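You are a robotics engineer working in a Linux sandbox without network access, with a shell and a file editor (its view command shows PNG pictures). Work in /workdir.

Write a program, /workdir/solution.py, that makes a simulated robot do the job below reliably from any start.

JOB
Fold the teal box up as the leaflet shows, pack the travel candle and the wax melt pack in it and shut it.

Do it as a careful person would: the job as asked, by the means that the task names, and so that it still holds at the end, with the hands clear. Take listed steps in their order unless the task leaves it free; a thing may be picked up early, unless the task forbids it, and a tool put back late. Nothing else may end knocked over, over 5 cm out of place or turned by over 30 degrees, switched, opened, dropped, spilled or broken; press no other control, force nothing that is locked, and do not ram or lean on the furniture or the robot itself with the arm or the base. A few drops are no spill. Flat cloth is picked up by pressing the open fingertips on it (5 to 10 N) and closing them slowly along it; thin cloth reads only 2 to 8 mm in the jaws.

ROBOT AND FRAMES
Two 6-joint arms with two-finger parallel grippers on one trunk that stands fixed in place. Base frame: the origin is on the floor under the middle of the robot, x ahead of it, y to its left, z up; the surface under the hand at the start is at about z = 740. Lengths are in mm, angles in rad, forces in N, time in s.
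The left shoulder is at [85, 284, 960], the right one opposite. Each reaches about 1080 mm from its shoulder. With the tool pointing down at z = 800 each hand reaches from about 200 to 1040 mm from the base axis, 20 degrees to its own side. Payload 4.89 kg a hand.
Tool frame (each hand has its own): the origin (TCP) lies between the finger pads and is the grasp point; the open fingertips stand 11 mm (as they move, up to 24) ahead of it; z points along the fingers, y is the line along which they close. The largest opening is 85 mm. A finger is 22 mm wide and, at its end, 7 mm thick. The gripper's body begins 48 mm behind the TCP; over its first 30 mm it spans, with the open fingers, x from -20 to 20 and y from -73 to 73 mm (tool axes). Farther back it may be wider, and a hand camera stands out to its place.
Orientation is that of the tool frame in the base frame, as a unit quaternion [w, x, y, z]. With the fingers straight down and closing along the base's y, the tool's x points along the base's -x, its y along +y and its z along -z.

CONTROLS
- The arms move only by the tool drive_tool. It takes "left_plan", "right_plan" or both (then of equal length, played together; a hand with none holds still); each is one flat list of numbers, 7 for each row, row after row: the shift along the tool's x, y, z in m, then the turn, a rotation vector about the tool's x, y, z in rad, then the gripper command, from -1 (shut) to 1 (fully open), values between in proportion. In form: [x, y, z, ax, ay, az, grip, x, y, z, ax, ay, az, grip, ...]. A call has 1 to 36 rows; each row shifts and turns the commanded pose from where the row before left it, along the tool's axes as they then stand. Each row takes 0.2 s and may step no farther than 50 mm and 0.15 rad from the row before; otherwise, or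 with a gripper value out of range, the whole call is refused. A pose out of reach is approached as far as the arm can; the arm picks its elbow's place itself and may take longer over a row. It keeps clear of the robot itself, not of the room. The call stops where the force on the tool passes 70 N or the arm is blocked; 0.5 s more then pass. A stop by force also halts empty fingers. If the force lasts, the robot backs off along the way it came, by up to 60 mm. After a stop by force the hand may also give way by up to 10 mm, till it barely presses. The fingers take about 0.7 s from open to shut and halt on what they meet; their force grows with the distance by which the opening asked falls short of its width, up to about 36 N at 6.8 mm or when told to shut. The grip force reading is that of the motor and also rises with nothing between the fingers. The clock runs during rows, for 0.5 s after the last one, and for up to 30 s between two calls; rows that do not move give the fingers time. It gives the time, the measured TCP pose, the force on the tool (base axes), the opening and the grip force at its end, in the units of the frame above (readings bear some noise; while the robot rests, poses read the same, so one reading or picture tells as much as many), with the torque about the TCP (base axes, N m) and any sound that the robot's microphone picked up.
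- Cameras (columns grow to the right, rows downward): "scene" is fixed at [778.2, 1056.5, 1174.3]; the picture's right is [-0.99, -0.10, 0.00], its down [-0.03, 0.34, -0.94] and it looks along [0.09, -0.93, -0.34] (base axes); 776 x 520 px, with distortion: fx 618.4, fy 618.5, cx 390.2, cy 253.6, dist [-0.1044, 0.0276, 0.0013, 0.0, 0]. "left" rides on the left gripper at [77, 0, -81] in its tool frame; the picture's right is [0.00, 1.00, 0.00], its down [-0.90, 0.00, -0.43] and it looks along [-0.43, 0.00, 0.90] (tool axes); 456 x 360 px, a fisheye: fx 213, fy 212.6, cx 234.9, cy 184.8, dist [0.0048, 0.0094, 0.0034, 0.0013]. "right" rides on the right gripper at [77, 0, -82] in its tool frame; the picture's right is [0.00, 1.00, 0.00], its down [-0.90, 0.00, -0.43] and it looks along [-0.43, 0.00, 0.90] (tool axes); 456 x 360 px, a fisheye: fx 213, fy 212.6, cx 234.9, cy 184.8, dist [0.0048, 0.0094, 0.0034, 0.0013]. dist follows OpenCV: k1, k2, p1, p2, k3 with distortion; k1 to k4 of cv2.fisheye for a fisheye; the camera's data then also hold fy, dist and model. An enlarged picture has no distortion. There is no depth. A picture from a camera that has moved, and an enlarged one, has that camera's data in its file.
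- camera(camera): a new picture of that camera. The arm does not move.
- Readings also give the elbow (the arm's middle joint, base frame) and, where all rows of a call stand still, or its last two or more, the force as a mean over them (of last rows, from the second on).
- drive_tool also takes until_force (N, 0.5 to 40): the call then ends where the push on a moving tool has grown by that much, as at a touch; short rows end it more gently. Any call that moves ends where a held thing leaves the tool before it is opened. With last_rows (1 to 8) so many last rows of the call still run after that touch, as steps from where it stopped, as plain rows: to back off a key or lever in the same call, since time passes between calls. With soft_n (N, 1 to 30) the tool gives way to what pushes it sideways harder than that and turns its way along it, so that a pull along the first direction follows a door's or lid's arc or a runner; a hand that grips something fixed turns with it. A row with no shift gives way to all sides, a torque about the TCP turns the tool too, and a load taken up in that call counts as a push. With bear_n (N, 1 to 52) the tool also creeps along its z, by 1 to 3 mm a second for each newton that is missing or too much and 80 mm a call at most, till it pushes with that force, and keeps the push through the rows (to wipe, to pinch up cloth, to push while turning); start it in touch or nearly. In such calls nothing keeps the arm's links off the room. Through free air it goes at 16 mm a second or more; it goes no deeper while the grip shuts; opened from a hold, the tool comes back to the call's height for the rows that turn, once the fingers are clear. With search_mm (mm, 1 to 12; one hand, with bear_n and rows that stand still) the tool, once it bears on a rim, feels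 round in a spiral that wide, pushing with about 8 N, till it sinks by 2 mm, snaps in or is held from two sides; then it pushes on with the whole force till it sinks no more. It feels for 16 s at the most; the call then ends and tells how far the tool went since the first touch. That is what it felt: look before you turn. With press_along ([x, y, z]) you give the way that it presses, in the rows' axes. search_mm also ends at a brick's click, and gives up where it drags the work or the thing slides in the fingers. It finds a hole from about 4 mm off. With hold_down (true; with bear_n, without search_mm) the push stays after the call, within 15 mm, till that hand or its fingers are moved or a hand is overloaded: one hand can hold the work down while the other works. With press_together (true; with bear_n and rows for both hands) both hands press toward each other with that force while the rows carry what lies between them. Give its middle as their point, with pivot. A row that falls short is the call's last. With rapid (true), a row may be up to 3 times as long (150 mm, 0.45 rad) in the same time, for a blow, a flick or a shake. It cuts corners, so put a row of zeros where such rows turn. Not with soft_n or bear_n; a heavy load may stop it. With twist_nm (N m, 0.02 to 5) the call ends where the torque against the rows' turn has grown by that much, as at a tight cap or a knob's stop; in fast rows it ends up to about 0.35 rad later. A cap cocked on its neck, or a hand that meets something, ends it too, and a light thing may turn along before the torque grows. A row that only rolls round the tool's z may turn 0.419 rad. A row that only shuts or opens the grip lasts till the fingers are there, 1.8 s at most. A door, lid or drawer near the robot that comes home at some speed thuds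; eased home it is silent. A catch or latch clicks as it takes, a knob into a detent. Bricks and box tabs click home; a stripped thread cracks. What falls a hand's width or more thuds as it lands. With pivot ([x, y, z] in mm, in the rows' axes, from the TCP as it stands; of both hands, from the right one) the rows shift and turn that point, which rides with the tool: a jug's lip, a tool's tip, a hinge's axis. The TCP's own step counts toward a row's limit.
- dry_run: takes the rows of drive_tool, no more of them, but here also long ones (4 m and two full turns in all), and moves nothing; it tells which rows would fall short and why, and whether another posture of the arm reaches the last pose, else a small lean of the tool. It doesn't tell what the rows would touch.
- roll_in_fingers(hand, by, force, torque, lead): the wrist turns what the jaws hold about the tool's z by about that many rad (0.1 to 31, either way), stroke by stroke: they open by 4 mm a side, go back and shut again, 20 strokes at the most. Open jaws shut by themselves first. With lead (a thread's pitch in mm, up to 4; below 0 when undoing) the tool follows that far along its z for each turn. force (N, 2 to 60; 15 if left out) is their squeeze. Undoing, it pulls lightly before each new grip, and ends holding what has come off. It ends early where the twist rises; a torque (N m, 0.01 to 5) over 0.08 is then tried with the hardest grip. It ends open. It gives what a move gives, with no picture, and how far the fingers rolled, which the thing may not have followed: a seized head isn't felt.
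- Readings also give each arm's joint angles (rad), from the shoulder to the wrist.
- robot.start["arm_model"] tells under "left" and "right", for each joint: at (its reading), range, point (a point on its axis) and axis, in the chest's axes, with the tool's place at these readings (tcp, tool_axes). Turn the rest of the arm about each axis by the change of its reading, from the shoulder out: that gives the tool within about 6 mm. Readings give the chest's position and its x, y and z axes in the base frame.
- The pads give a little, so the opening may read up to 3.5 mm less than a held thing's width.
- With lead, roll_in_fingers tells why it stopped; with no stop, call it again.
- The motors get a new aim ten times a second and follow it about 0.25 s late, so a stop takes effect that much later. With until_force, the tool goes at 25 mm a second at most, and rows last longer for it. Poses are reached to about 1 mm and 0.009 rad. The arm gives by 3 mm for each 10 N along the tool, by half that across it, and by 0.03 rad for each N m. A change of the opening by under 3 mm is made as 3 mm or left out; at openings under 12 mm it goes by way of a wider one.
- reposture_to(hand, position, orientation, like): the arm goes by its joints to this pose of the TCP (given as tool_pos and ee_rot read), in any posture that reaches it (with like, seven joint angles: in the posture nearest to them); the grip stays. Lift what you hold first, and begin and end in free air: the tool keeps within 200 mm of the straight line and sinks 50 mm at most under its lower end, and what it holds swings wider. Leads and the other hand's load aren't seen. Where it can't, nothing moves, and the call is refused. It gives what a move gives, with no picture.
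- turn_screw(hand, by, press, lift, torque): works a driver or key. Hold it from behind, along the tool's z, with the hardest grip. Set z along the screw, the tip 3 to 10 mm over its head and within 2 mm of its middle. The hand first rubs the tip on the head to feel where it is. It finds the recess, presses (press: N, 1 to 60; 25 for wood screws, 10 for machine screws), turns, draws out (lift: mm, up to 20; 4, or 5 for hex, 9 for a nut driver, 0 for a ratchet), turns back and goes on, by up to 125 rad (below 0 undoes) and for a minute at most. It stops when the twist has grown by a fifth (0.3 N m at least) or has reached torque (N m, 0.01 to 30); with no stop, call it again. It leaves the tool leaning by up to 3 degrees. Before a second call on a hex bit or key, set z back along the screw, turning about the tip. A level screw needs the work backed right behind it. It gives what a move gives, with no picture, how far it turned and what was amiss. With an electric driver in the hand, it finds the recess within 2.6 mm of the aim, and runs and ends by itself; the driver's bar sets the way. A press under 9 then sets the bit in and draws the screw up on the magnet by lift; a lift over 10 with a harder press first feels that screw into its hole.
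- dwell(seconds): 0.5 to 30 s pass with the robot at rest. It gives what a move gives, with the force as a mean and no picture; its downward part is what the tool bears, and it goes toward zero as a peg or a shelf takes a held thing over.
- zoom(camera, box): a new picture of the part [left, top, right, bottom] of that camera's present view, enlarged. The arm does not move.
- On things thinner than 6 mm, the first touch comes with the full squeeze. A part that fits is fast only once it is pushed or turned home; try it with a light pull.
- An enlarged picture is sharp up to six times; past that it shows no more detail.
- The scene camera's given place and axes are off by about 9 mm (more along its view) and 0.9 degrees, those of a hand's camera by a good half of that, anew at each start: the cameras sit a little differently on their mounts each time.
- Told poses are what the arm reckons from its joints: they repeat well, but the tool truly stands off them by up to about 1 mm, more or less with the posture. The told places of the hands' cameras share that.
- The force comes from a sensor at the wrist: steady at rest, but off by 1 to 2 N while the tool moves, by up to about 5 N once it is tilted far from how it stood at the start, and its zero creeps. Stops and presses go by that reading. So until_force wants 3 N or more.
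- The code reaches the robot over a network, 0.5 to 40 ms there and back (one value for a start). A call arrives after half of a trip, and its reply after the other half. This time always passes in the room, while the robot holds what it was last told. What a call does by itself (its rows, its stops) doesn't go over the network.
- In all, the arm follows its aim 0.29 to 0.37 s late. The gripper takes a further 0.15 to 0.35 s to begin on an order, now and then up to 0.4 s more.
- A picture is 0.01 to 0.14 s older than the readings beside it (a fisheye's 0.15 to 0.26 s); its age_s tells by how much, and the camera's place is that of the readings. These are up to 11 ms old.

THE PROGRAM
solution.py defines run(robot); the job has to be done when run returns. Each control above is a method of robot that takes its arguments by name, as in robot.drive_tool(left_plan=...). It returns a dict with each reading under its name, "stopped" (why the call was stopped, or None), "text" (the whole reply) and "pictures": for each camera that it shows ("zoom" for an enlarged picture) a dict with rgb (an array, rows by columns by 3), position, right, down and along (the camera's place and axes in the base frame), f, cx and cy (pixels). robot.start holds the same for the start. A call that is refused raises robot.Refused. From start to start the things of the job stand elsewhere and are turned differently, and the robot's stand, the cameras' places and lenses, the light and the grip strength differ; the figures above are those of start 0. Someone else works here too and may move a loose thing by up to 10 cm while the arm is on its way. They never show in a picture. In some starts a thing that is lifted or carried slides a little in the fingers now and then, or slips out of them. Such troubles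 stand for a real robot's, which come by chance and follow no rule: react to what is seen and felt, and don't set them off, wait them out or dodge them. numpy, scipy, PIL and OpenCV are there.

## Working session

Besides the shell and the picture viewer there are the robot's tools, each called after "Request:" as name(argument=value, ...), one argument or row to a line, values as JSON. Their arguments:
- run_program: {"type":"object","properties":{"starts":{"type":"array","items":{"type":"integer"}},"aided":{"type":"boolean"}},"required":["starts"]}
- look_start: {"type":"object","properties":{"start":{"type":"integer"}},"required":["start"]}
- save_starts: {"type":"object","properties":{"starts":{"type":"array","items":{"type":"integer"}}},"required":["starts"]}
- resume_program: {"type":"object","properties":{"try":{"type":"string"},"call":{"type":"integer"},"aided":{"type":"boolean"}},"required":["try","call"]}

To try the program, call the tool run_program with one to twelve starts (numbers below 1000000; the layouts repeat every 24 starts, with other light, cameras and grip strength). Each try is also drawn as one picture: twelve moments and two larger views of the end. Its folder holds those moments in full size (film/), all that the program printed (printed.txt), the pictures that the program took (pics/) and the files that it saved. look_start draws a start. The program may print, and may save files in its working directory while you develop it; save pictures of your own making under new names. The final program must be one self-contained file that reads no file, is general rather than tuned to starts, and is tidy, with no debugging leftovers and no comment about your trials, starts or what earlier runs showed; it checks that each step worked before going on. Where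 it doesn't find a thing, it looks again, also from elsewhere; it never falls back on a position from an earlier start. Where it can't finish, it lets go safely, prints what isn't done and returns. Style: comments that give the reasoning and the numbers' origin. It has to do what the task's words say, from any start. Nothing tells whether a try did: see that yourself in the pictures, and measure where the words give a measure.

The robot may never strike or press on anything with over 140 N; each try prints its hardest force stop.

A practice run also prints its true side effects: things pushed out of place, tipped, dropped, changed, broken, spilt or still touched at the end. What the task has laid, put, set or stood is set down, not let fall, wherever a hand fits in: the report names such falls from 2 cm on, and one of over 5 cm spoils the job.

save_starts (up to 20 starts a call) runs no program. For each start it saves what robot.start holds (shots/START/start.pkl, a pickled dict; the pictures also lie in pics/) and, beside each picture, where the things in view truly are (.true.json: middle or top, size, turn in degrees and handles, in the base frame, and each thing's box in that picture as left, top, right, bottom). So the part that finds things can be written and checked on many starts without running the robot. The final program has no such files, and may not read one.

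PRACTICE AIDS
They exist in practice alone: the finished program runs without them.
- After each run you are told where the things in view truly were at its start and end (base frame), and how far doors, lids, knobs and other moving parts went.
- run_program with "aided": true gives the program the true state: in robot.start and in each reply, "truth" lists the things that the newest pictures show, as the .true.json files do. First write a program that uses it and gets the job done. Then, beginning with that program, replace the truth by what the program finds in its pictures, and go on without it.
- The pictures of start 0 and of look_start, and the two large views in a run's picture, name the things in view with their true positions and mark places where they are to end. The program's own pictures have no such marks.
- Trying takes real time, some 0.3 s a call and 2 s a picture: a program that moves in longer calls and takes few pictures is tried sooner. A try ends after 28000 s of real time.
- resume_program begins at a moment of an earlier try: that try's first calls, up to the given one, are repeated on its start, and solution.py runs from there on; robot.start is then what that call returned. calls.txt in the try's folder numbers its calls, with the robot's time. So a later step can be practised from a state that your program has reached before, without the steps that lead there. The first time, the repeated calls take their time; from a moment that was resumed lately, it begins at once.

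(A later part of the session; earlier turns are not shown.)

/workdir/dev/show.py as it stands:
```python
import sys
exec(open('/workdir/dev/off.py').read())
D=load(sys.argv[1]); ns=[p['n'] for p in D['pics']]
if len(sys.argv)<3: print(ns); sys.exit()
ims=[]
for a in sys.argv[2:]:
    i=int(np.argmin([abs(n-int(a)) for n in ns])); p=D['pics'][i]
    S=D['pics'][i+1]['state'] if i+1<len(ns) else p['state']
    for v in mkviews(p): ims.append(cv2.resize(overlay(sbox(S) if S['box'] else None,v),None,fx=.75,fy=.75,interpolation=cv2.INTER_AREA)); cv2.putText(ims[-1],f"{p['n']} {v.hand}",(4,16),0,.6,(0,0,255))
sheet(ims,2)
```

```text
c251 t485 loc (152,1,90) sup0.95/606 err(-0.8,-0.1,0.0) RB88[92] BW8 LID0 LW91[88]
c266 t517 loc (153,1,90) sup0.94/645 err(-0.7,-0.6,0.1) RB88[92] BW9 LID0 RW94
c280 t544 loc (154,1,90) sup0.91/645 err(-0.6,-1.5,0.2) RB88[92] BW10 LID0 FL55[52]
c296 t583 loc (154,2,90) sup0.86/467 err(-0.4,0.2,-0.1) RB88[92] BW45 LID1 FL55[48]
## 9 pack the candle and the wax melts c296 t583 real2914
   c307 picked travel candle left w52.6 F18.3 lean0
   c314 items tra[678.0, 43.0] err[-1.0, 6.0] z17 wax[595.0, 418.0] err[2.0, 1.0],0 z11
   c320 picked wax melt pack left w41.7 F10.0 lean0
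   c327 items tra[678.0, 43.0] err[-1.0, 6.0] z17 wax[680.0, -32.0] err[3.0, -0.0],0 z14
## 10 shut the lid c327 t641 real3200
c341 t664 loc (117,-25,0) sup0.90/390 err(0.2,2.7,0.1) BW44[48] LID1[-2] FL55[51]
c356 t708 loc (117,-24,-0) sup0.93/431 err(-0.5,2.0,-0.3) BW87 LID92[88] FL88
## done c356 t708 real3564

start 35: the program ran to its end; ended at 536 s after 281 calls; force stops 0; side effects: none; picture: runs/049_start35/film.png
truly, at the start (base frame, mm): teal box middle [792.0, -145.0, 741.0], turned -81.0 degrees; travel candle middle [691.0, 135.0, 754.0], turned 86.0 degrees; teal box inside top [794.0, -145.0, 743.0], turned -81.0 degrees; wax melt pack middle [919.0, -314.0, 751.0], turned 99.0 degrees; teal box left front ear middle [691.0, -57.0, 741.0], turned to -0.0 degrees (shut 90.0, open 0.0); teal box right front ear middle [722.0, -259.0, 741.0], turned to -0.0 degrees (shut 90.0, open 0.0); teal box left side middle [776.0, -44.0, 741.0], turned to 0.0 degrees (shut 90.0, open 0.0); teal box right side middle [808.0, -246.0, 741.0], turned to 0.0 degrees (shut 90.0, open 0.0); teal box inner wall middle [661.0, -165.0, 741.0], turned to 0.0 degrees (shut 90.0, open 0.0); teal box wall top middle [685.0, -161.0, 741.0], turned to -0.0 degrees (shut 90.0, open 0.0); teal box front wall middle [708.0, -158.0, 741.0], turned to -0.0 degrees (shut 90.0, open 0.0); teal box right back ear middle [891.0, -233.0, 741.0], turned to 0.0 degrees (shut 90.0, open 0.0); teal box left back ear middle [860.0, -31.0, 741.0], turned to 0.0 degrees (shut 90.0, open 0.0)
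truly, at the end (base frame, mm): teal box middle [684.0, 2.0, 741.0], turned 90.0 degrees; travel candle middle [638.0, 342.0, 754.0], turned 85.0 degrees; teal box inside top [682.0, 2.0, 743.0], turned 90.0 degrees; wax melt pack middle [639.0, -340.0, 751.0], turned 99.0 degrees; teal box right lid wing middle [518.0, 95.0, 753.0], turned to 1.4 degrees (shut 90.0, open 0.0); teal box left lid wing middle [518.0, -89.0, 753.0], turned to 0.2 degrees (shut 90.0, open 0.0); teal box right side middle [684.0, 84.0, 762.0], turned to 90.7 degrees (shut 90.0, open 0.0); teal box left side middle [684.0, -80.0, 762.0], turned to 88.6 degrees (shut 90.0, open 0.0); teal box right back ear middle [623.0, 60.0, 762.0], turned to 88.9 degrees (shut 90.0, open 0.0); teal box left back ear middle [623.0, -56.0, 762.0], turned to 88.4 degrees (shut 90.0, open 0.0); teal box right front ear middle [745.0, 58.0, 762.0], turned to 89.5 degrees (shut 90.0, open 0.0); teal box left front ear middle [745.0, -54.0, 763.0], turned to 89.5 degrees (shut 90.0, open 0.0); teal box back wall middle [599.0, 3.0, 744.0], turned to 6.3 degrees (shut 90.0, open 0.0); teal box lid middle [520.0, 3.0, 752.0], turned to -0.0 degrees (shut 90.0, open 0.0); teal box wall top middle [745.0, 2.0, 783.0], turned to 82.6 degrees (shut 90.0, open 0.0); teal box inner wall middle [741.0, 2.0, 763.0], turned to 96.4 degrees (shut 90.0, open 0.0)
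truly, parts that move: teal box left front ear turns from 90 (shut) to 0 (open) degrees: -0 at the start, -30.7 to 155.8 on the way, 89.5 at the end; teal box right front ear turns from 90 (shut) to 0 (open) degrees: -0 at the start, -69 to 152.2 on the way, 89.5 at the end; teal box left side turns from 90 (shut) to 0 (open) degrees: 0 at the start, 0 to 147.2 on the way, 88.6 at the end; teal box right side turns from 90 (shut) to 0 (open) degrees: 0 at the start, 0 to 157.6 on the way, 90.7 at the end; teal box inner wall turns from 90 (shut) to 0 (open) degrees: 0 at the start, 0 to 108.6 on the way, 96.4 at the end; teal box wall top turns from 90 (shut) to 0 (open) degrees: -0 at the start, -0 to 98.6 on the way, 82.6 at the end; teal box front wall turns from 90 (shut) to 0 (open) degrees: -0 at the start, -0 to 90.8 on the way, 89.3 at the end; teal box right back ear turns from 90 (shut) to 0 (open) degrees: 0 at the start, -69 to 155.3 on the way, 88.9 at the end
ht w41.6 F9.6 lean0
   c40 items tra[641.0, 341.0] err[3.0, -1.0] z14 wax[643.0, -341.0] err[4.0, -1.0],-0 z11
## 2 raise the sides c40 t63 real263
c44 t68 loc (261,-145,-81) sup0.84/425 err(-0.3,1.3,-0.1)
c54 t86 loc (28,-14,-88) sup0.82/432 err(-0.5,0.9,0.4)
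c67 t100 loc (11,-2,-89) sup0.85/486 err(-0.3,0.9,-0.1)
c82 t134 loc (12,-1,-89) sup0.83/672 err(-0.6,1.8,-0.2) RS91 RF-36 RB-36[-38]
c97 t167 loc (13,-2,-89) sup0.93/659 err(-0.3,1.1,-0.2) LS86 RS91 LF-14 RF-36 LB-14 RB-36[-38]
## 3 turn in the front ears c97 t167 real838
c112 t197 loc (14,-2,-89) sup0.94/643 err(-1.1,1.2,-0.0) LS80 RS91 LF89 RF-36 LB-14 RB-36[-38]
c127 t228 loc (15,-2,-89) sup0.92/635 err(-0.2,1.8,-0.1) LS80 RS85 LF89 RF87 LB-14 RB-36
## 4 roll the front wall over c127 t228 real1165
## 5 press its tabs home c147 t272 real1396
c161 t301 loc (151,3,-270) sup0.94/515 err(1.4,-0.7,0.2) LB-14[-18] RB-36[-38]
   c166 HEARD click, click
## 6 turn in the back ears c168 t313 real1614
c183 t345 loc (150,2,-270) sup0.93/548 err(0.4,-0.0,0.1) LB88 RB-36 WT82[88] IW96[92]
c198 t376 loc (151,2,-270) sup0.93/534 err(0.2,0.5,0.2) LB88 RB89 WT82[88] IW96[92]
## 7 raise the back wall c198 t376 real1981
c214 t410 loc (150,3,-270) sup0.85/420 err(0.6,0.9,-0.3) WT82[88] BW41 LID1[3]
## 8 fold the lid's wings and flap c214 t410 real2164
   c231 TROUBLE at hold:996 < hold:1339 < crease:1152 < <lambda>:1157 < until:1033 < fold_lid:1157
c231 t442 trouble (150,3,-270) err(0.5,0.6,-0.2) WT82[88] IW96[92] BW7[0] LID-0
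Could not fold the lid's wings and flap: the box has been moved
c237 t451 loc (152,3,-270) sup0.93/500 err(1.3,-0.6,0.2) WT82[88] IW96[92] BW7[9] LID-0[-2]
c240 t455 loc (149,2,-270) sup0.90/526 err(0.3,2.0,-0.2) WT82[88] IW96[92] BW7 LID-0
   c254 TROUBLE at hold:996 < hold:1339 < crease:1152 < <lambda>:1157 < until:1033 < fold_lid:1157
c254 t485 trouble (151,3,-270) err(0.9,1.4,-0.2) WT83[88] IW96[92] BW6[0] LID-0
Could not fold the lid's wings and flap: the box has been moved
c260 t493 loc (152,3,-270) sup0.93/495 err(1.4,0.0,0.1) WT83[88] BW6[9] LID-0[-2]
c263 t498 loc (150,2,-270) sup0.92/525 err(0.4,2.3,-0.3) WT83[88] IW96[92] BW6 LID-0
   c277 TROUBLE at hold:996 < hold:1339 < crease:1152 < <lambda>:1157 < until:1033 < fold_lid:1157
c277 t528 trouble (152,3,-270) err(1.0,0.3,-0.3) WT83[88] IW96[92] BW6[0] LID-0
Could not fold the lid's wings and flap: the box has been moved
FAILED RuntimeError('gave up')
run:1371
c281 t536 end (152,3,-270) err(1.0,0.3,-0.3) WT83[88] IW96[92] BW6[0] LID-0

start 38: the program ran to its end; ended at 801 s after 421 calls; force stops 0; side effects: none; picture: runs/049_start38/film.png
truly, at the start (base frame, mm): teal box middle [817.0, 89.0, 741.0], turned 131.0 degrees; travel candle middle [933.0, 242.0, 754.0], turned 18.0 degrees; teal box inside top [816.0, 88.0, 743.0], turned 131.0 degrees; wax melt pack middle [829.0, -325.0, 751.0], turned 88.0 degrees; teal box left lid wing middle [750.0, -89.0, 741.0], turned to 0.0 degrees (shut 90.0, open 0.0); teal box lid flap middle [635.0, -66.0, 741.0], turned to 0.0 degrees (shut 90.0, open 0.0); teal box lid middle [692.0, -17.0, 741.0], turned to -0.0 degrees (shut 90.0, open 0.0); teal box left back ear middle [819.0, -43.0, 741.0], turned to 0.0 degrees (shut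 90.0, open 0.0); teal box right back ear middle [687.0, 112.0, 741.0], turned to 0.0 degrees (shut 90.0, open 0.0); teal box right side middle [750.0, 167.0, 741.0], turned to 0.0 degrees (shut 90.0, open 0.0); teal box right lid wing middle [630.0, 51.0, 741.0], turned to 0.0 degrees (shut 90.0, open 0.0); teal box back wall middle [752.0, 34.0, 741.0], turned to -0.0 degrees (shut 90.0, open 0.0); teal box right front ear middle [816.0, 223.0, 741.0], turned to -0.0 degrees (shut 90.0, open 0.0); teal box left side middle [883.0, 12.0, 741.0], turned to 0.0 degrees (shut 90.0, open 0.0)
truly, at the end (base frame, mm): teal box inside top [699.0, -26.0, 743.0], turned 0.0 degrees; teal box wall top middle [700.0, -89.0, 783.0], turned to 86.3 degrees (shut 90.0, open 0.0); teal box front wall middle [700.0, -92.0, 762.0], turned to 89.3 degrees (shut 90.0, open 0.0); teal box lid flap middle [700.0, -81.0, 772.0], turned to 88.2 degrees (shut 90.0, open 0.0); teal box inner wall middle [700.0, -85.0, 763.0], turned to 92.7 degrees (shut 90.0, open 0.0); teal box left back ear middle [640.0, 33.0, 762.0], turned to 89.2 degrees (shut 90.0, open 0.0); teal box back wall middle [699.0, 37.0, 762.0], turned to 86.6 degrees (shut 90.0, open 0.0); teal box left lid wing middle [624.0, -24.0, 771.0], turned to 97.0 degrees (shut 90.0, open 0.0); teal box lid middle [699.0, -20.0, 786.0], turned to 90.4 degrees (shut 90.0, open 0.0); teal box left side middle [617.0, -29.0, 762.0], turned to 88.8 degrees (shut 90.0, open 0.0); teal box right side middle [780.0, -27.0, 762.0], turned to 90.7 degrees (shut 90.0, open 0.0)
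truly, parts that move: teal box left lid wing turns from 90 (shut) to 0 (open) degrees: 0 at the start, 0 to 164.1 on the way, 97 at the end; teal box lid flap turns from 90 (shut) to 0 (open) degrees: 0 at the start, 0 to 104.4 on the way, 88.2 at the end; teal box lid turns from 90 (shut) to 0 (open) degrees: -0 at the start, -1.9 to 90.4 on the way, 90.4 at the end; teal box left back ear turns from 90 (shut) to 0 (open) degrees: 0 at the start, -45.9 to 155.6 on the way, 89.2 at the end; teal box right back ear turns from 90 (shut) to 0 (open) degrees: 0 at the start, -69.5 to 155 on the way, 89.3 at the end; teal box right side turns from 90 (shut) to 0 (open) degrees: 0 at the start, 0 to 157.8 on the way, 90.7 at the end; teal box right lid wing turns from 90 (shut) to 0 (open) degrees: 0 at the start, 0 to 163.1 on the way, 94.6 at the end; teal box back wall turns from 90 (shut) to 0 (open) degrees: -0 at the start, -0.2 to 90.6 on the way, 86.6 at the end
.0, 340.0] err[4.0, 0.0] z14 wax[689.0, -339.0] err[3.0, -0.0],0 z11
## 2 raise the sides c40 t62 real251
c48 t65 loc (238,89,131) sup0.92/541 err(-0.4,-0.7,-0.3)
c58 t84 loc (103,64,173) sup0.92/564 err(-0.2,-0.6,-0.2)
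c72 t105 loc (64,39,232) sup0.93/640 err(-0.4,-0.0,-0.1)
c85 t124 loc (12,5,266) sup0.91/446 err(-0.4,1.7,-0.3)
c98 t138 loc (10,1,269) sup0.87/495 err(-0.1,1.5,0.1)
c113 t172 loc (10,1,269) sup0.92/658 err(-0.3,0.7,0.0) RS86[83] RF-13 RB-13
c128 t201 loc (10,2,269) sup0.92/676 err(0.5,-0.1,0.0) RS93[90] RF-37 RB-37
c143 t234 loc (11,0,269) sup0.98/667 err(0.9,-0.1,0.2) LS88 RS93[90] LF-20 RF-37 LB-20 RB-37
## 3 turn in the front ears c143 t234 real1233
c158 t264 loc (12,0,269) sup0.98/656 err(0.8,0.8,0.3) LS81 RS93[90] LF88 RF-37 LB-20 RB-37
c173 t295 loc (13,0,269) sup0.97/642 err(0.8,0.7,0.2) LS81 RS85[83] LF88 RF88 LB-20 RB-37
## 4 roll the front wall over c173 t295 real1562
## 5 press its tabs home c193 t338 real1823
c207 t366 loc (150,0,90) sup0.93/527 err(-0.6,-0.4,0.2) LB-20[-25] RB-37
   c212 HEARD click, click
## 6 turn in the back ears c214 t378 real2010
c229 t409 loc (150,0,90) sup0.93/551 err(-1.0,0.5,0.4) LB89 RB-37
c244 t439 loc (150,-0,90) sup0.93/538 err(-0.1,0.2,0.3) LB89[91] RB89[91]
## 7 raise the back wall c244 t439 real2334
c260 t474 loc (149,-0,91) sup0.90/435 err(-0.5,0.7,0.5) BW40[38] LID1
## 8 fold the lid's wings and flap c260 t474 real2503
c287 t532 loc (150,-0,90) sup0.88/564 err(-0.3,1.2,0.4) BW8[5] LID0[4] LW90[65]
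c302 t561 loc (150,-0,90) sup0.94/592 err(-0.3,0.9,0.3) BW9[7] LID0[2] LW97[94]
c317 t591 loc (151,-0,90) sup0.93/635 err(-0.4,0.1,0.3) BW10[7] LID0[3] LW97[94] RW95
c331 t616 loc (151,-0,90) sup0.87/630 err(-0.3,0.6,0.4) BW11[7] LID0[4] LW97[94] FL56[-35]
c345 t643 loc (151,-0,90) sup0.92/643 err(-0.1,0.7,0.4) BW12[8] LID0[3] LW97[94] FL60
c361 t680 loc (152,0,90) sup0.88/460 err(-0.7,0.3,0.3) BW45[43] LID1[3] LW97[94] FL58[56]
## 9 pack the candle and the wax melts c361 t680 real3608
   c372 picked travel candle left w52.8 F19.0 lean0
   c379 items tra[728.0, 38.0] err[-1.0, 6.0] z17 wax[689.0, -339.0] err[3.0, -0.0],0 z11
   c385 picked wax melt pack right w41.6 F10.5 lean0
   c392 items tra[728.0, 38.0] err[-1.0, 6.0] z17 wax[730.0, -34.0] err[6.0, -1.0],0 z14
## 10 shut the lid c392 t734 real3873
c406 t756 loc (120,-27,0) sup0.84/404 err(1.0,2.3,0.4) BW44 LID1[3] LW97[94] FL58[52]
c421 t801 loc (120,-26,0) sup0.92/420 err(0.8,1.6,0.2) BW87[89] LID90[86] LW97[94] FL88
## done c421 t801 real4228

start 40: the program ran to its end; ended at 816 s after 421 calls; force stops 1, the hardest at 90 N; side effects: none; picture: runs/049_start40/film.png
truly, at the start (base frame, mm): teal box middle [830.0, 32.0, 741.0], turned 60.0 degrees; travel candle middle [926.0, 209.0, 754.0], turned 43.0 degrees; teal box inside top [828.0, 33.0, 743.0], turned 60.0 degrees; wax melt pack middle [785.0, -204.0, 751.0], turned 12.0 degrees; teal box lid flap middle [622.0, 151.0, 741.0], turned to 0.0 degrees (shut 90.0, open 0.0); teal box left lid wing middle [639.0, 35.0, 741.0], turned to 0.0 degrees (shut 90.0, open 0.0); teal box left back ear middle [706.0, -14.0, 741.0], turned to 0.0 degrees (shut 90.0, open 0.0); teal box right lid wing middle [731.0, 195.0,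 741.0], turned to 0.0 degrees (shut 90.0, open 0.0); teal box lid middle [687.0, 114.0, 741.0], turned to -0.0 degrees (shut 90.0, open 0.0); teal box left side middle [779.0, -56.0, 741.0], turned to 0.0 degrees (shut 90.0, open 0.0); teal box right back ear middle [808.0, 163.0, 741.0], turned to 0.0 degrees (shut 90.0, open 0.0); teal box back wall middle [756.0, 75.0, 741.0], turned to -0.0 degrees (shut 90.0, open 0.0)
truly, at the end (base frame, mm): teal box middle [651.0, -32.0, 741.0], turned 0.0 degrees; teal box inside top [651.0, -30.0, 743.0], turned 0.0 degrees; teal box wall top middle [652.0, -93.0, 783.0], turned to 85.0 degrees (shut 90.0, open 0.0); teal box front wall middle [652.0, -96.0, 762.0], turned to 89.3 degrees (shut 90.0, open 0.0); teal box lid flap middle [652.0, -85.0, 773.0], turned to 88.4 degrees (shut 90.0, open 0.0); teal box left lid wing middle [575.0, -28.0, 771.0], turned to 91.3 degrees (shut 90.0, open 0.0); teal box lid middle [651.0, -25.0, 786.0], turned to 90.2 degrees (shut 90.0, open 0.0); teal box left side middle [570.0, -32.0, 762.0], turned to 90.7 degrees (shut 90.0, open 0.0); teal box back wall middle [651.0, 33.0, 762.0], turned to 86.6 degrees (shut 90.0, open 0.0); teal box right lid wing middle [727.0, -28.0, 771.0], turned to 94.7 degrees (shut 90.0, open 0.0); teal box right side middle [733.0, -32.0, 762.0], turned to 88.7 degrees (shut 90.0, open 0.0)
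truly, parts that move: teal box lid flap turns from 90 (shut) to 0 (open) degrees: 0 at the start, 0 to 99.7 on the way, 88.4 at the end; teal box left lid wing turns from 90 (shut) to 0 (open) degrees: 0 at the start, 0 to 157.6 on the way, 91.3 at the end; teal box left back ear turns from 90 (shut) to 0 (open) degrees: 0 at the start, -68.6 to 156 on the way, 89.3 at the end; teal box right lid wing turns from 90 (shut) to 0 (open) degrees: 0 at the start, 0 to 163.6 on the way, 94.7 at the end; teal box lid turns from 90 (shut) to 0 (open) degrees: -0 at the start, -1.9 to 90.2 on the way, 90.2 at the end; teal box left side turns from 90 (shut) to 0 (open) degrees: 0 at the start, 0 to 157.5 on the way, 90.7 at the end; teal box right back ear turns from 90 (shut) to 0 (open) degrees: 0 at the start, -46.6 to 152.6 on the way, 89.2 at the end; teal box back wall turns from 90 (shut) to 0 (open) degrees: -0 at the start, -0.3 to 90.6 on the way, 86.6 at the end
(10,0,-89) sup0.89/666 err(0.8,-0.4,-0.5) RS88 RF-21 RB-21
c145 t238 loc (11,-1,-89) sup0.98/665 err(0.7,-0.0,-0.3) LS91 RS88 LF-36 RF-21 LB-36 RB-21
## 3 turn in the front ears c145 t238 real1152
c160 t268 loc (12,-1,-89) sup0.98/646 err(0.7,-0.2,-0.2) LS85 RS88 LF86 RF-21 LB-36 RB-21
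c175 t298 loc (13,-1,-89) sup0.98/638 err(0.5,0.1,-0.3) LS85 RS81 LF86 RF89 LB-36 RB-21
## 4 roll the front wall over c175 t298 real1426
## 5 press its tabs home c195 t342 real1686
c209 t371 loc (150,-5,-270) sup0.96/524 err(-1.6,0.3,-0.2) LB-36 RB-21
   c214 HEARD click, click
## 6 turn in the back ears c216 t383 real1894
c219 t386 loc (151,-4,-270) sup0.93/561 err(-1.3,0.6,0.3) LB-36 RB-21
c231 t414 loc (152,-4,-270) sup0.93/545 err(-1.1,1.1,0.3) LB89[91] RB-21
c246 t445 loc (153,-4,-270) sup0.94/534 err(-1.0,0.4,0.3) LB89[91] RB87
## 7 raise the back wall c246 t445 real2209
c262 t481 loc (153,-4,-270) sup0.93/444 err(-0.9,1.1,0.2) BW40 LID1
## 8 fold the lid's wings and flap c262 t481 real2367
c289 t539 loc (154,-3,-270) sup0.97/607 err(-0.4,1.3,0.1) BW8 LID0[2] LW91[89]
c304 t571 loc (154,-4,-270) sup0.97/646 err(-0.8,0.9,0.1) BW9 LID0[3] RW95[453]
   c313 STOP stopped in row 22 (left hand): the force on the tool passed its limit at 90 N (the readings are from after the stop); the commanded pose is now the me
   c313 TROUBLE at swing:1013 < crease:1153 < <lambda>:1157 < until:1033 < fold_lid:1157
c313 t587 trouble (154,-4,-270) err(-0.7,-0.1,0.1) tilt9 BW9[0] LID-0 RW95[453]
Could not fold the lid's wings and flap: an arm was stopped: stopped in row 22 (left hand): the force on the tool passed its limit at 90 N (the readings are from after the stop); the commanded pose is now the measured one
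c319 t596 loc (155,-4,-270) sup0.92/493 err(-1.1,-0.3,-0.0) BW9 LID-0 RW95[44]
c345 t654 loc (155,-4,-270) sup0.96/648 err(-0.6,-0.5,0.2) BW8 LID0 FL55[52]
c361 t693 loc (155,-3,-270) sup0.92/478 err(-0.5,0.8,0.1) BW45 LID1 FL55[50]
## 9 pack the candle and the wax melts c361 t693 real3379
   c372 picked travel candle left w52.8 F17.6 lean0
   c379 items tra[683.0, 38.0] err[1.0, 6.0] z17 wax[636.0, -340.0] err[-1.0, -4.0],0 z11
   c385 picked wax melt pack right w41.6 F8.3 lean0
   c392 items tra[683.0, 38.0] err[1.0, 6.0] z17 wax[683.0, -39.0] err[4.0, -2.0],0 z14
## 10 shut the lid c392 t749 real3629
c406 t772 loc (122,-30,-360) sup0.95/421 err(-0.4,-0.5,0.4) BW44 LID1 FL55[49]
c421 t816 loc (122,-33,-360) sup0.96/442 err(-0.3,-1.3,0.1) BW87 LID90 FL88
## done c421 t816 real3956

start 41: the program ran to its end; ended at 713 s after 364 calls; force stops 0; side effects: none; picture: runs/049_start41/film.png
truly, at the start (base frame, mm): teal box middle [759.0, 154.0, 741.0], turned -127.0 degrees; travel candle middle [942.0, 380.0, 754.0], turned -87.0 degrees; teal box inside top [761.0, 153.0, 743.0], turned -127.0 degrees; wax melt pack middle [945.0, -148.0, 751.0], turned 101.0 degrees; teal box inner wall middle [654.0, 234.0, 741.0], turned to 0.0 degrees (shut 90.0, open 0.0); teal box wall top middle [673.0, 220.0, 741.0], turned to -0.0 degrees (shut 90.0, open 0.0); teal box front wall middle [692.0, 206.0, 741.0], turned to -0.0 degrees (shut 90.0, open 0.0); teal box left front ear middle [752.0, 288.0, 741.0], turned to -0.0 degrees (shut 90.0, open 0.0); teal box right front ear middle [629.0, 125.0, 741.0], turned to -0.0 degrees (shut 90.0, open 0.0); teal box left side middle [821.0, 236.0, 741.0], turned to 0.0 degrees (shut 90.0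, open 0.0); teal box right side middle [698.0, 73.0, 741.0], turned to 0.0 degrees (shut 90.0, open 0.0)
truly, at the end (base frame, mm): teal box middle [701.0, -30.0, 741.0], turned 0.0 degrees; teal box inside top [701.0, -29.0, 743.0], turned 0.0 degrees; teal box wall top middle [701.0, -92.0, 783.0], turned to 85.8 degrees (shut 90.0, open 0.0); teal box front wall middle [701.0, -95.0, 762.0], turned to 89.3 degrees (shut 90.0, open 0.0); teal box lid flap middle [701.0, -83.0, 772.0], turned to 88.1 degrees (shut 90.0, open 0.0); teal box left lid wing middle [625.0, -27.0, 770.0], turned to 91.6 degrees (shut 90.0, open 0.0); teal box lid middle [701.0, -23.0, 785.0], turned to 90.6 degrees (shut 90.0, open 0.0); teal box left side middle [620.0, -31.0, 762.0], turned to 90.2 degrees (shut 90.0, open 0.0); teal box back wall middle [701.0, 35.0, 762.0], turned to 86.7 degrees (shut 90.0, open 0.0); teal box right side middle [783.0, -30.0, 762.0], turned to 88.8 degrees (shut 90.0, open 0.0)
truly, parts that move: teal box inner wall turns from 90 (shut) to 0 (open) degrees: 0 at the start, 0 to 108.4 on the way, 93.2 at the end; teal box wall top turns from 90 (shut) to 0 (open) degrees: -0 at the start, -0 to 98.2 on the way, 85.8 at the end; teal box front wall turns from 90 (shut) to 0 (open) degrees: -0 at the start, -0.1 to 90.6 on the way, 89.3 at the end; teal box left front ear turns from 90 (shut) to 0 (open) degrees: -0 at the start, -59.7 to 151.8 on the way, 89.5 at the end; teal box right front ear turns from 90 (shut) to 0 (open) degrees: -0 at the start, -28.5 to 155.8 on the way, 89.5 at the end; teal box left side turns from 90 (shut) to 0 (open) degrees: 0 at the start, 0 to 154.9 on the way, 90.2 at the end; teal box right side turns from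 90 (shut) to 0 (open) degrees: 0 at the start, 0 to 146.6 on the way, 88.8 at the end; teal box left back ear turns from 90 (shut) to 0 (open) degrees: 0 at the start, -59.7 to 153.6 on the way, 89.3 at the end
e left w52.8 F19.6 lean0
   c26 items tra[648.0, 380.0] err[2.0, 0.0] z14 wax[946.0, -148.0] err[1.0, -0.0],-0 z11
   c50 picked wax melt pack right w41.6 F12.1 lean0
   c58 items tra[648.0, 380.0] err[2.0, 0.0] z14 wax[691.0, -343.0] err[3.0, -2.0],0 z11
## 2 raise the sides c58 t88 real373
c62 t92 loc (181,154,-127) sup0.76/382 err(-0.5,1.5,-0.3)
c72 t112 loc (14,21,-96) sup0.84/467 err(-0.9,0.3,-0.6)
c85 t126 loc (9,3,-91) sup0.80/504 err(-0.5,0.2,0.1)
c100 t161 loc (12,3,-91) sup0.86/661 err(-0.3,1.6,0.5) RS86 RF-13 RB-13
c115 t193 loc (11,2,-91) sup0.85/655 err(0.4,-0.1,0.4) LS89 RS86 LF-28 RF-13 LB-28 RB-13
## 3 turn in the front ears c115 t193 real1013
c130 t224 loc (12,2,-90) sup0.88/645 err(0.2,0.2,-0.5) LS83 RS86[83] LF87 RF-13 LB-28 RB-13
c145 t255 loc (14,1,-91) sup0.87/636 err(0.7,0.5,0.4) LS83 RS79 LF87 RF89 LB-28 RB-13
## 4 roll the front wall over c145 t255 real1348
## 5 press its tabs home c165 t300 real1618
c179 t329 loc (150,-1,-270) sup0.94/517 err(-1.1,0.1,0.1) LB-28[-30] RB-13[-17]
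   c184 HEARD click, click
## 6 turn in the back ears c186 t341 real1817
c201 t374 loc (150,0,-270) sup0.79/541 err(0.0,2.0,0.3) LB88[91] RB-13
c216 t404 loc (150,0,-270) sup0.78/538 err(0.0,2.0,0.5) LB88[92] RB88[91]
## 7 raise the back wall c216 t404 real2176
c232 t440 loc (149,-0,-270) sup0.84/472 err(-0.5,4.2,0.2) LB88[92] RB88[91] BW40[43] LID1[-2]
## 8 fold the lid's wings and flap c232 t440 real2350
c247 t469 loc (152,-0,-270) sup0.90/555 err(-0.2,1.5,0.4) LB88[92] RB88[91] BW7[4] LID-0[3]
c259 t497 loc (151,-0,-270) sup0.91/616 err(-0.4,1.6,0.2) LB88[92] RB88[91] BW8 LID0 LW92[89]
c274 t527 loc (153,-0,-270) sup0.87/614 err(-0.4,0.2,0.2) LB88[92] RB88[91] BW9 LID0 LW92[89] RW94
c288 t553 loc (153,-0,-270) sup0.87/614 err(-0.0,1.1,0.4) LB88[92] RB88[91] BW10 LID0 LW92[89] FL54
c304 t591 loc (151,-0,-270) sup0.82/481 err(-0.2,4.1,0.0) LB88[92] RB88[91] BW45[47] LID1[-2] LW92[89] FL54
## 9 pack the candle and the wax melts c304 t591 real3123
   c315 picked travel candle left w52.8 F19.7 lean0
   c322 items tra[731.0, 38.0] err[-1.0, 6.0] z17 wax[691.0, -343.0] err[3.0, -2.0],0 z11
   c328 picked wax melt pack right w41.6 F12.3 lean0
   c335 items tra[731.0, 38.0] err[-1.0, 6.0] z17 wax[732.0, -36.0] err[4.0, -2.0],0 z14
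## 10 shut the lid c335 t647 real3411
c349 t669 loc (122,-30,-360) sup0.86/423 err(0.6,0.3,0.0) LB88[92] BW44 LID1 FL54[51]
c364 t713 loc (121,-32,-360) sup0.93/442 err(-0.0,-1.9,-0.0) BW87[90] LID91[87] FL88
## done c364 t713 real3767

start 42: the program ran to its end; ended at 827 s after 429 calls; force stops 1, the hardest at 84 N; side effects: none; picture: runs/049_start42/film.png
truly, at the start (base frame, mm): teal box middle [713.0, 0.0, 741.0], turned -154.0 degrees; travel candle middle [932.0, 168.0, 754.0], turned -4.0 degrees; teal box inside top [714.0, -1.0, 743.0], turned -154.0 degrees; wax melt pack middle [967.0, 31.0, 751.0], turned -104.0 degrees; teal box right lid wing middle [704.0, -190.0, 741.0], turned to 0.0 degrees (shut 90.0, open 0.0); teal box right back ear middle [659.0, -120.0, 741.0], turned to 0.0 degrees (shut 90.0, open 0.0); teal box inner wall middle [655.0, 119.0, 741.0], turned to 0.0 degrees (shut 90.0, open 0.0); teal box right side middle [622.0, -45.0, 741.0], turned to 0.0 degrees (shut 90.0, open 0.0); teal box lid middle [786.0, -147.0, 741.0], turned to -0.0 degrees (shut 90.0, open 0.0); teal box wall top middle [666.0, 98.0, 741.0], turned to -0.0 degrees (shut 90.0, open 0.0); teal box left front ear middle [767.0, 123.0, 741.0], turned to -0.0 degrees (shut 90.0, open 0.0); teal box lid flap middle [818.0, -215.0, 741.0], turned to 0.0 degrees (shut 90.0, open 0.0); teal box back wall middle [751.0, -76.0, 741.0], turned to -0.0 degrees (shut 90.0, open 0.0); teal box front wall middle [676.0, 76.0, 741.0], turned to -0.0 degrees (shut 90.0, open 0.0); teal box right front ear middle [584.0, 33.0, 741.0], turned to -0.0 degrees (shut 90.0, open 0.0); teal box left lid wing middle [869.0, -109.0, 741.0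], turned to 0.0 degrees (shut 90.0, open 0.0)
truly, at the end (base frame, mm): teal box middle [700.0, -28.0, 741.0], turned 0.0 degrees; teal box inside top [700.0, -26.0, 743.0], turned 0.0 degrees; teal box wall top middle [699.0, -89.0, 783.0], turned to 85.4 degrees (shut 90.0, open 0.0); teal box front wall middle [699.0, -92.0, 762.0], turned to 89.3 degrees (shut 90.0, open 0.0); teal box lid flap middle [699.0, -80.0, 771.0], turned to 87.7 degrees (shut 90.0, open 0.0); teal box back wall middle [700.0, 38.0, 762.0], turned to 86.7 degrees (shut 90.0, open 0.0); teal box lid middle [700.0, -20.0, 785.0], turned to 91.2 degrees (shut 90.0, open 0.0); teal box left lid wing middle [624.0, -23.0, 770.0], turned to 94.1 degrees (shut 90.0, open 0.0); teal box left side middle [618.0, -27.0, 762.0], turned to 90.7 degrees (shut 90.0, open 0.0); teal box right side middle [781.0, -28.0, 762.0], turned to 90.7 degrees (shut 90.0, open 0.0)
truly, parts that move: teal box right lid wing turns from 90 (shut) to 0 (open) degrees: 0 at the start, 0 to 167.9 on the way, 99.7 at the end; teal box right back ear turns from 90 (shut) to 0 (open) degrees: 0 at the start, -69.1 to 156.7 on the way, 89.3 at the end; teal box inner wall turns from 90 (shut) to 0 (open) degrees: 0 at the start, 0 to 108.5 on the way, 93.6 at the end; teal box right side turns from 90 (shut) to 0 (open) degrees: 0 at the start, 0 to 157.7 on the way, 90.7 at the end; teal box lid turns from 90 (shut) to 0 (open) degrees: -0 at the start, -2 to 91.2 on the way, 91.2 at the end; teal box wall top turns from 90 (shut) to 0 (open) degrees: -0 at the start, -0 to 98.6 on the way, 85.4 at the end; teal box left front ear turns from 90 (shut) to 0 (open) degrees: -0 at the start, -68.3 to 152.5 on the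 way, 89.5 at the end; teal box lid flap turns from 90 (shut) to 0 (open) degrees: 0 at the start, 0 to 99.3 on the way, 87.7 at the end
 LS91 RS91 LF-34 RF-36 LB-34 RB-36
## 3 turn in the front ears c123 t194 real975
c138 t224 loc (12,3,-91) sup0.90/653 err(-0.2,0.6,0.6) LS84 RS91 LF87 RF-36 LB-34 RB-36
c153 t254 loc (12,4,-92) sup0.96/642 err(-1.1,0.2,0.4) LS84 RS86 LF87 RF86 LB-34 RB-36
## 4 roll the front wall over c153 t254 real1289
## 5 press its tabs home c173 t298 real1534
c187 t327 loc (149,1,-270) sup0.92/511 err(0.1,-0.2,0.4) LB-34[-31] RB-36
   c192 HEARD click, click
## 6 turn in the back ears c194 t339 real1755
c209 t372 loc (150,2,-270) sup0.89/546 err(1.0,-0.5,0.4) LB89[91] RB-36
c224 t402 loc (150,2,-270) sup0.85/532 err(0.8,-0.4,0.2) LB89[91] RB90[92]
## 7 raise the back wall c224 t402 real2130
c240 t439 loc (151,2,-270) sup0.78/423 err(0.4,-0.3,-0.1) BW40 LID1
## 8 fold the lid's wings and flap c240 t439 real2320
c267 t495 loc (152,3,-270) sup0.93/606 err(1.3,-0.4,-0.0) BW8 LID0 LW94[92]
c282 t525 loc (153,4,-270) sup0.89/606 err(1.5,-0.8,-0.0) BW9 LID0 RW93[7]
c297 t555 loc (153,4,-270) sup0.91/615 err(1.8,-0.8,0.0) BW10 LID0 RW100[460]
   c306 STOP stopped in row 23 (left hand): the force on the tool passed its limit at 84 N (the readings are from after the stop); the commanded pose is now the me
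   c306 TROUBLE at swing:1013 < crease:1153 < <lambda>:1157 < until:1033 < fold_lid:1157
c306 t571 trouble (153,3,-270) err(1.2,-2.0,0.0) tilt10 BW10[0] LID-0 RW100[459]
Could not fold the lid's wings and flap: an arm was stopped: stopped in row 23 (left hand): the force on the tool passed its limit at 84 N (the readings are from after the stop); the commanded pose is now the measured one
c312 t580 loc (152,2,-270) sup0.89/518 err(0.3,0.8,-0.2) BW10[13] LID-0[-2] RW100[45]
c339 t637 loc (154,4,-270) sup0.94/632 err(1.8,-0.8,0.0) BW8 LID0 RW100
c353 t665 loc (154,4,-270) sup0.92/627 err(1.9,-1.5,0.1) BW9[12] LID0[-3] FL55
c369 t703 loc (155,4,-270) sup0.77/444 err(0.9,-0.9,-0.4) BW44[48] LID1[-4] FL55[51]
## 9 pack the candle and the wax melts c369 t703 real3704
   c380 picked travel candle left w52.9 F17.8 lean0
   c387 items tra[734.0, 43.0] err[1.0, 5.0] z17 wax[768.0, 462.0] err[3.0, -1.0],-0 z11
   c393 picked wax melt pack left w41.8 F16.7 lean0
   c400 items tra[734.0, 43.0] err[1.0, 5.0] z17 wax[735.0, -31.0] err[4.0, -1.0],0 z14
## 10 shut the lid c400 t761 real3985
c414 t783 loc (119,-26,-360) sup0.88/355 err(-0.6,3.5,-0.1) BW43[48] LID1[-4] FL55[51]
c429 t827 loc (119,-25,-360) sup0.90/433 err(-1.8,3.5,-0.4) RB89[92] BW87[90] LID91[86] FL88
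## done c429 t827 real4321

start 44: the program ran to its end; ended at 734 s after 380 calls; force stops 0; side effects: none; picture: runs/049_start44/film.png
truly, at the start (base frame, mm): teal box middle [776.0, -45.0, 741.0], turned -12.0 degrees; travel candle middle [940.0, -46.0, 754.0], turned -27.0 degrees; teal box inside top [776.0, -44.0, 743.0], turned -12.0 degrees; wax melt pack middle [950.0, -335.0, 751.0], turned -42.0 degrees; teal box left lid wing middle [720.0, 137.0, 741.0], turned to 0.0 degrees (shut 90.0, open 0.0); teal box lid flap middle [825.0, 189.0, 741.0], turned to 0.0 degrees (shut 90.0, open 0.0); teal box left back ear middle [693.0, 58.0, 741.0], turned to 0.0 degrees (shut 90.0, open 0.0); teal box lid middle [810.0, 115.0, 741.0], turned to -0.0 degrees (shut 90.0, open 0.0); teal box left front ear middle [658.0, -109.0, 741.0], turned to -0.0 degrees (shut 90.0, open 0.0); teal box back wall middle [793.0, 38.0, 741.0], turned to -0.0 degrees (shut 90.0, open 0.0); teal box left side middle [676.0, -24.0, 741.0], turned to 0.0 degrees (shut 90.0, open 0.0); teal box inner wall middle [748.0, -175.0, 741.0], turned to 0.0 degrees (shut 90.0, open 0.0); teal box wall top middle [753.0, -152.0, 741.0], turned to -0.0 degrees (shut 90.0, open 0.0); teal box right lid wing middle [900.0, 99.0, 741.0], turned to 0.0 degrees (shut 90.0, open 0.0); teal box front wall middle [758.0, -128.0, 741.0], turned to -0.0 degrees (shut 90.0, open 0.0)
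truly, at the end (base frame, mm): teal box middle [699.0, -29.0, 741.0], turned 0.0 degrees; teal box inside top [699.0, -27.0, 743.0], turned 0.0 degrees; teal box wall top middle [699.0, -90.0, 783.0], turned to 83.5 degrees (shut 90.0, open 0.0); teal box front wall middle [699.0, -93.0, 762.0], turned to 89.3 degrees (shut 90.0, open 0.0); teal box lid flap middle [699.0, -81.0, 771.0], turned to 87.7 degrees (shut 90.0, open 0.0); teal box inner wall middle [699.0, -86.0, 763.0], turned to 95.5 degrees (shut 90.0, open 0.0); teal box back wall middle [699.0, 37.0, 762.0], turned to 86.7 degrees (shut 90.0, open 0.0); teal box lid middle [699.0, -21.0, 785.0], turned to 91.2 degrees (shut 90.0, open 0.0); teal box left lid wing middle [622.0, -24.0, 770.0], turned to 91.4 degrees (shut 90.0, open 0.0); teal box left side middle [617.0, -28.0, 762.0], turned to 89.1 degrees (shut 90.0, open 0.0); teal box right side middle [781.0, -29.0, 762.0], turned to 88.7 degrees (shut 90.0, open 0.0)
truly, parts that move: teal box left lid wing turns from 90 (shut) to 0 (open) degrees: 0 at the start, 0 to 157.6 on the way, 91.4 at the end; teal box lid flap turns from 90 (shut) to 0 (open) degrees: 0 at the start, 0 to 99 on the way, 87.7 at the end; teal box left back ear turns from 90 (shut) to 0 (open) degrees: 0 at the start, -44.1 to 153.3 on the way, 89.2 at the end; teal box lid turns from 90 (shut) to 0 (open) degrees: -0 at the start, -1.9 to 91.2 on the way, 91.2 at the end; teal box left front ear turns from 90 (shut) to 0 (open) degrees: -0 at the start, -44.1 to 153 on the way, 89.5 at the end; teal box back wall turns from 90 (shut) to 0 (open) degrees: -0 at the start, -0.2 to 90.6 on the way, 86.7 at the end; teal box left side turns from 90 (shut) to 0 (open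) degrees: 0 at the start, 0 to 150.5 on the way, 89.1 at the end; teal box inner wall turns from 90 (shut) to 0 (open) degrees: 0 at the start, 0 to 108.7 on the way, 95.5 at the end
oods aside c10 t14 real62
   c36 picked travel candle right w52.8 F20.7 lean15
   c44 items tra[690.0, -339.0] err[5.0, 3.0] z14 wax[952.0, -335.0] err[2.0, -0.0],0 z11
   c50 picked wax melt pack right w41.3 F15.7 lean0
   c58 items tra[690.0, -339.0] err[5.0, 3.0] z14 wax[767.0, -458.0] err[1.0, 3.0],-1 z11
## 2 raise the sides c58 t86 real389
c65 t90 loc (198,-44,-12) sup0.93/564 err(-0.6,1.0,-0.2)
c75 t108 loc (78,-41,-54) sup0.92/530 err(-0.1,0.9,-0.3)
c88 t127 loc (10,-7,-86) sup0.93/482 err(-0.2,-0.2,-0.5)
c101 t141 loc (9,-1,-89) sup0.89/510 err(-0.0,0.6,-0.5)
c116 t176 loc (10,-0,-89) sup0.95/663 err(-0.7,0.6,-0.4) RS86 RF-13 RB-13
c131 t209 loc (11,-1,-89) sup0.99/649 err(0.4,0.0,-0.3) LS87 RS86 LF-20 RF-13 LB-20 RB-13
## 3 turn in the front ears c131 t209 real1149
c146 t240 loc (12,-1,-89) sup0.98/636 err(0.4,0.8,-0.2) LS81 RS86 LF88 RF-13 LB-20 RB-13
c161 t271 loc (13,-2,-89) sup0.98/630 err(-0.3,0.8,-0.3) LS81 RS79 LF88 RF89 LB-20 RB-13
## 4 roll the front wall over c161 t271 real1507
## 5 press its tabs home c181 t316 real1793
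c195 t346 loc (150,1,-269) sup0.96/519 err(-0.4,-0.2,0.6) LB-20 RB-13[-16]
   c200 HEARD click, click
## 6 turn in the back ears c202 t358 real2012
c217 t388 loc (151,1,-270) sup0.91/530 err(-0.3,-0.9,0.3) LB88 RB-13 WT84[88] IW95[92]
c232 t419 loc (151,1,-270) sup0.93/533 err(-0.3,0.4,0.3) LB88 RB89 WT84[88] IW95[92]
## 7 raise the back wall c232 t419 real2352
c248 t455 loc (151,1,-270) sup0.89/458 err(0.0,-0.4,0.2) WT84[88] BW41 LID1
## 8 fold the lid's wings and flap c248 t455 real2530
c275 t512 loc (152,1,-270) sup0.97/616 err(0.0,-0.6,0.1) WT84[88] BW8 LID0 LW92[89]
c290 t544 loc (152,1,-270) sup0.97/648 err(0.1,-1.0,0.2) WT84[88] BW9 LID0 RW91
c304 t572 loc (153,2,-270) sup0.96/646 err(0.5,-0.9,0.3) WT84[88] BW10 LID0 FL55[51]
c320 t610 loc (154,2,-270) sup0.91/488 err(-0.0,-0.5,-0.1) WT84[88] BW45 LID1 FL55[48]
## 9 pack the candle and the wax melts c320 t610 real3443
   c331 picked travel candle right w52.5 F20.1 lean0
   c338 items tra[731.0, -40.0] err[1.0, -8.0] z17 wax[767.0, -458.0] err[1.0, 3.0],-1 z11
   c344 picked wax melt pack right w41.6 F16.7 lean0
   c351 items tra[731.0, -40.0] err[1.0, -8.0] z17 wax[731.0, 37.0] err[4.0, 1.0],0 z14
## 10 shut the lid c351 t667 real3740
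c365 t690 loc (121,-27,-360) sup0.89/385 err(0.1,2.5,0.0) WT84[88] IW96[92] BW44[48] LID1[-4] FL55[52]
c380 t734 loc (120,-26,-360) sup0.94/423 err(-0.6,2.6,-0.2) WT84[88] IW96[92] BW87[89] LID91[87] FL88
## done c380 t734 real4110
```

```bash
cd /workdir
grep -A14 '## 7' runs/049_start27/printed.txt | cut -c1-200; grep -h -B1 -A8 '## 1' runs/049_start{29,31,41,44}/printed.txt | grep -v '## 10' | grep -E 'picked|items|## [12] ' | cut -c1-150; python3 dev/show.py 049_start27
```

```text
## 7 raise the back wall c214 t395 real1946
c240 t449 loc (150,1,-270) sup0.92/1221 err(0.4,2.6,-0.3) RB89[94] BW40 LID1
## 8 fold the lid's wings and flap c240 t449 real2199
c243 t456 loc (152,1,-271) sup0.64/448 err(0.4,1.3,-1.1) RB89[94] BW40 LID1
c255 t482 loc (154,4,-270) sup0.78/575 err(3.3,-0.9,0.0) RB89[94] BW7 LID-0
c267 t509 loc (154,4,-270) sup0.77/616 err(2.7,0.3,-0.2) LB88[91] RB89[94] BW8 LID0 LW97
c282 t538 loc (154,4,-270) sup0.74/635 err(3.2,-0.4,-0.1) LB88[91] RB89[94] BW9[11] LID0[-2] RW89[92]
c306 t582 loc (153,1,-271) sup0.79/1400 err(0.9,1.6,-0.1) LB88[91] RB89[94] BW10
c309 t590 loc (156,3,-271) sup0.64/631 err(3.1,-0.7,0.4) LB88[91] RB89[94] BW10[12] LID0[-2] FL14[90]
c330 t630 loc (153,1,-271) sup0.80/1422 err(0.7,1.5,-0.1) LB88[91] RB89[94] BW11
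c333 t637 loc (156,3,-271) sup0.65/634 err(3.2,-0.9,0.4) LB88[91] RB89[94] BW11[13] LID0 FL2[88]
c354 t678 loc (154,1,-271) sup0.79/1406 err(1.0,1.2,-0.1) LB88[91] RB89[94] BW12
   c354 TROUBLE at until:1032 < fold_lid:1162
c354 t678 trouble (154,1,-271) err(1.0,1.2,-0.1) LB88[91] RB89[94] BW12
Could not fold the lid's wings and flap: the lid flap stands at 92 degrees
   c10 items tra[632.0, 50.0] err[2.0, -2.0] z14 wax[758.0, -414.0] err[3.0, -2.0],-0 z11
## 1 put the goods aside c10 t14 real72
   c18 picked travel candle left w52.8 F5.8 lean0
   c26 items tra[640.0, 342.0] err[4.0, -0.0] z14 wax[758.0, -414.0] err[3.0, -2.0],-0 z11
## 2 raise the sides c26 t42 real162
   c346 items tra[679.0, 42.0] err[-0.0, 6.0] z17 wax[683.0, -31.0] err[5.0, 0.0],0 z14
   c10 items tra[916.0, 211.0] err[5.0, 1.0] z14 wax[1035.0, -77.0] err[2.0, 3.0],1 z11
## 1 put the goods aside c10 t14 real58
   c18 picked travel candle left w52.1 F18.2 lean0
   c26 items tra[687.0, 338.0] err[2.0, -0.0] z14 wax[1035.0, -77.0] err[2.0, 3.0],1 z11
   c46 picked wax melt pack right w41.6 F13.1 lean38
   c54 items tra[687.0, 338.0] err[2.0, -0.0] z14 wax[690.0, -340.0] err[2.0, 2.0],0 z11
## 2 raise the sides c54 t66 real269
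   c344 items tra[729.0, 38.0] err[0.0, 5.0] z17 wax[732.0, -34.0] err[4.0, 1.0],0 z14
   c10 items tra[944.0, 384.0] err[2.0, 4.0] z14 wax[946.0, -148.0] err[1.0, -0.0],-0 z11
## 1 put the goods aside c10 t14 real69
   c18 picked travel candle left w52.8 F19.6 lean0
   c26 items tra[648.0, 380.0] err[2.0, 0.0] z14 wax[946.0, -148.0] err[1.0, -0.0],-0 z11
   c50 picked wax melt pack right w41.6 F12.1 lean0
   c58 items tra[648.0, 380.0] err[2.0, 0.0] z14 wax[691.0, -343.0] err[3.0, -2.0],0 z11
## 2 raise the sides c58 t88 real373
   c335 items tra[731.0, 38.0] err[-1.0, 6.0] z17 wax[732.0, -36.0] err[4.0, -2.0],0 z14
   c10 items tra[942.0, -42.0] err[2.0, 4.0] z14 wax[952.0, -335.0] err[2.0, -0.0],0 z11
## 1 put the goods aside c10 t14 real62
   c36 picked travel candle right w52.8 F20.7 lean15
   c44 items tra[690.0, -339.0] err[5.0, 3.0] z14 wax[952.0, -335.0] err[2.0, -0.0],0 z11
   c50 picked wax melt pack right w41.3 F15.7 lean0
   c58 items tra[690.0, -339.0] err[5.0, 3.0] z14 wax[767.0, -458.0] err[1.0, 3.0],-1 z11
## 2 raise the sides c58 t86 real389
   c351 items tra[731.0, -40.0] err[1.0, -8.0] z17 wax[731.0, 37.0] err[4.0, 1.0],0 z14
[4, 7, 10, 17, 26, 31, 40, 45, 54, 60, 70, 74, 83, 86, 88, 98, 101, 103, 113, 116, 118, 128, 131, 133, 143, 146, 148, 163, 167, 177, 180, 187, 189, 199, 202, 204, 214, 217, 219, 230, 234, 237, 240, 243, 245, 255, 257, 267, 270, 272, 282, 285, 287, 296, 300, 303, 306, 309, 311, 320, 324, 327, 330, 333, 335, 344, 348, 351, 354, 358, 361, 363, 373, 375, 384, 388, 391, 394, 397, 399, 408, 411, 415, 418, 421, 423, 432, 436, 439, 442, 446, 449, 451, 461, 463, 472, 475, 479, 489, 492, 501, 504, 506]
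```

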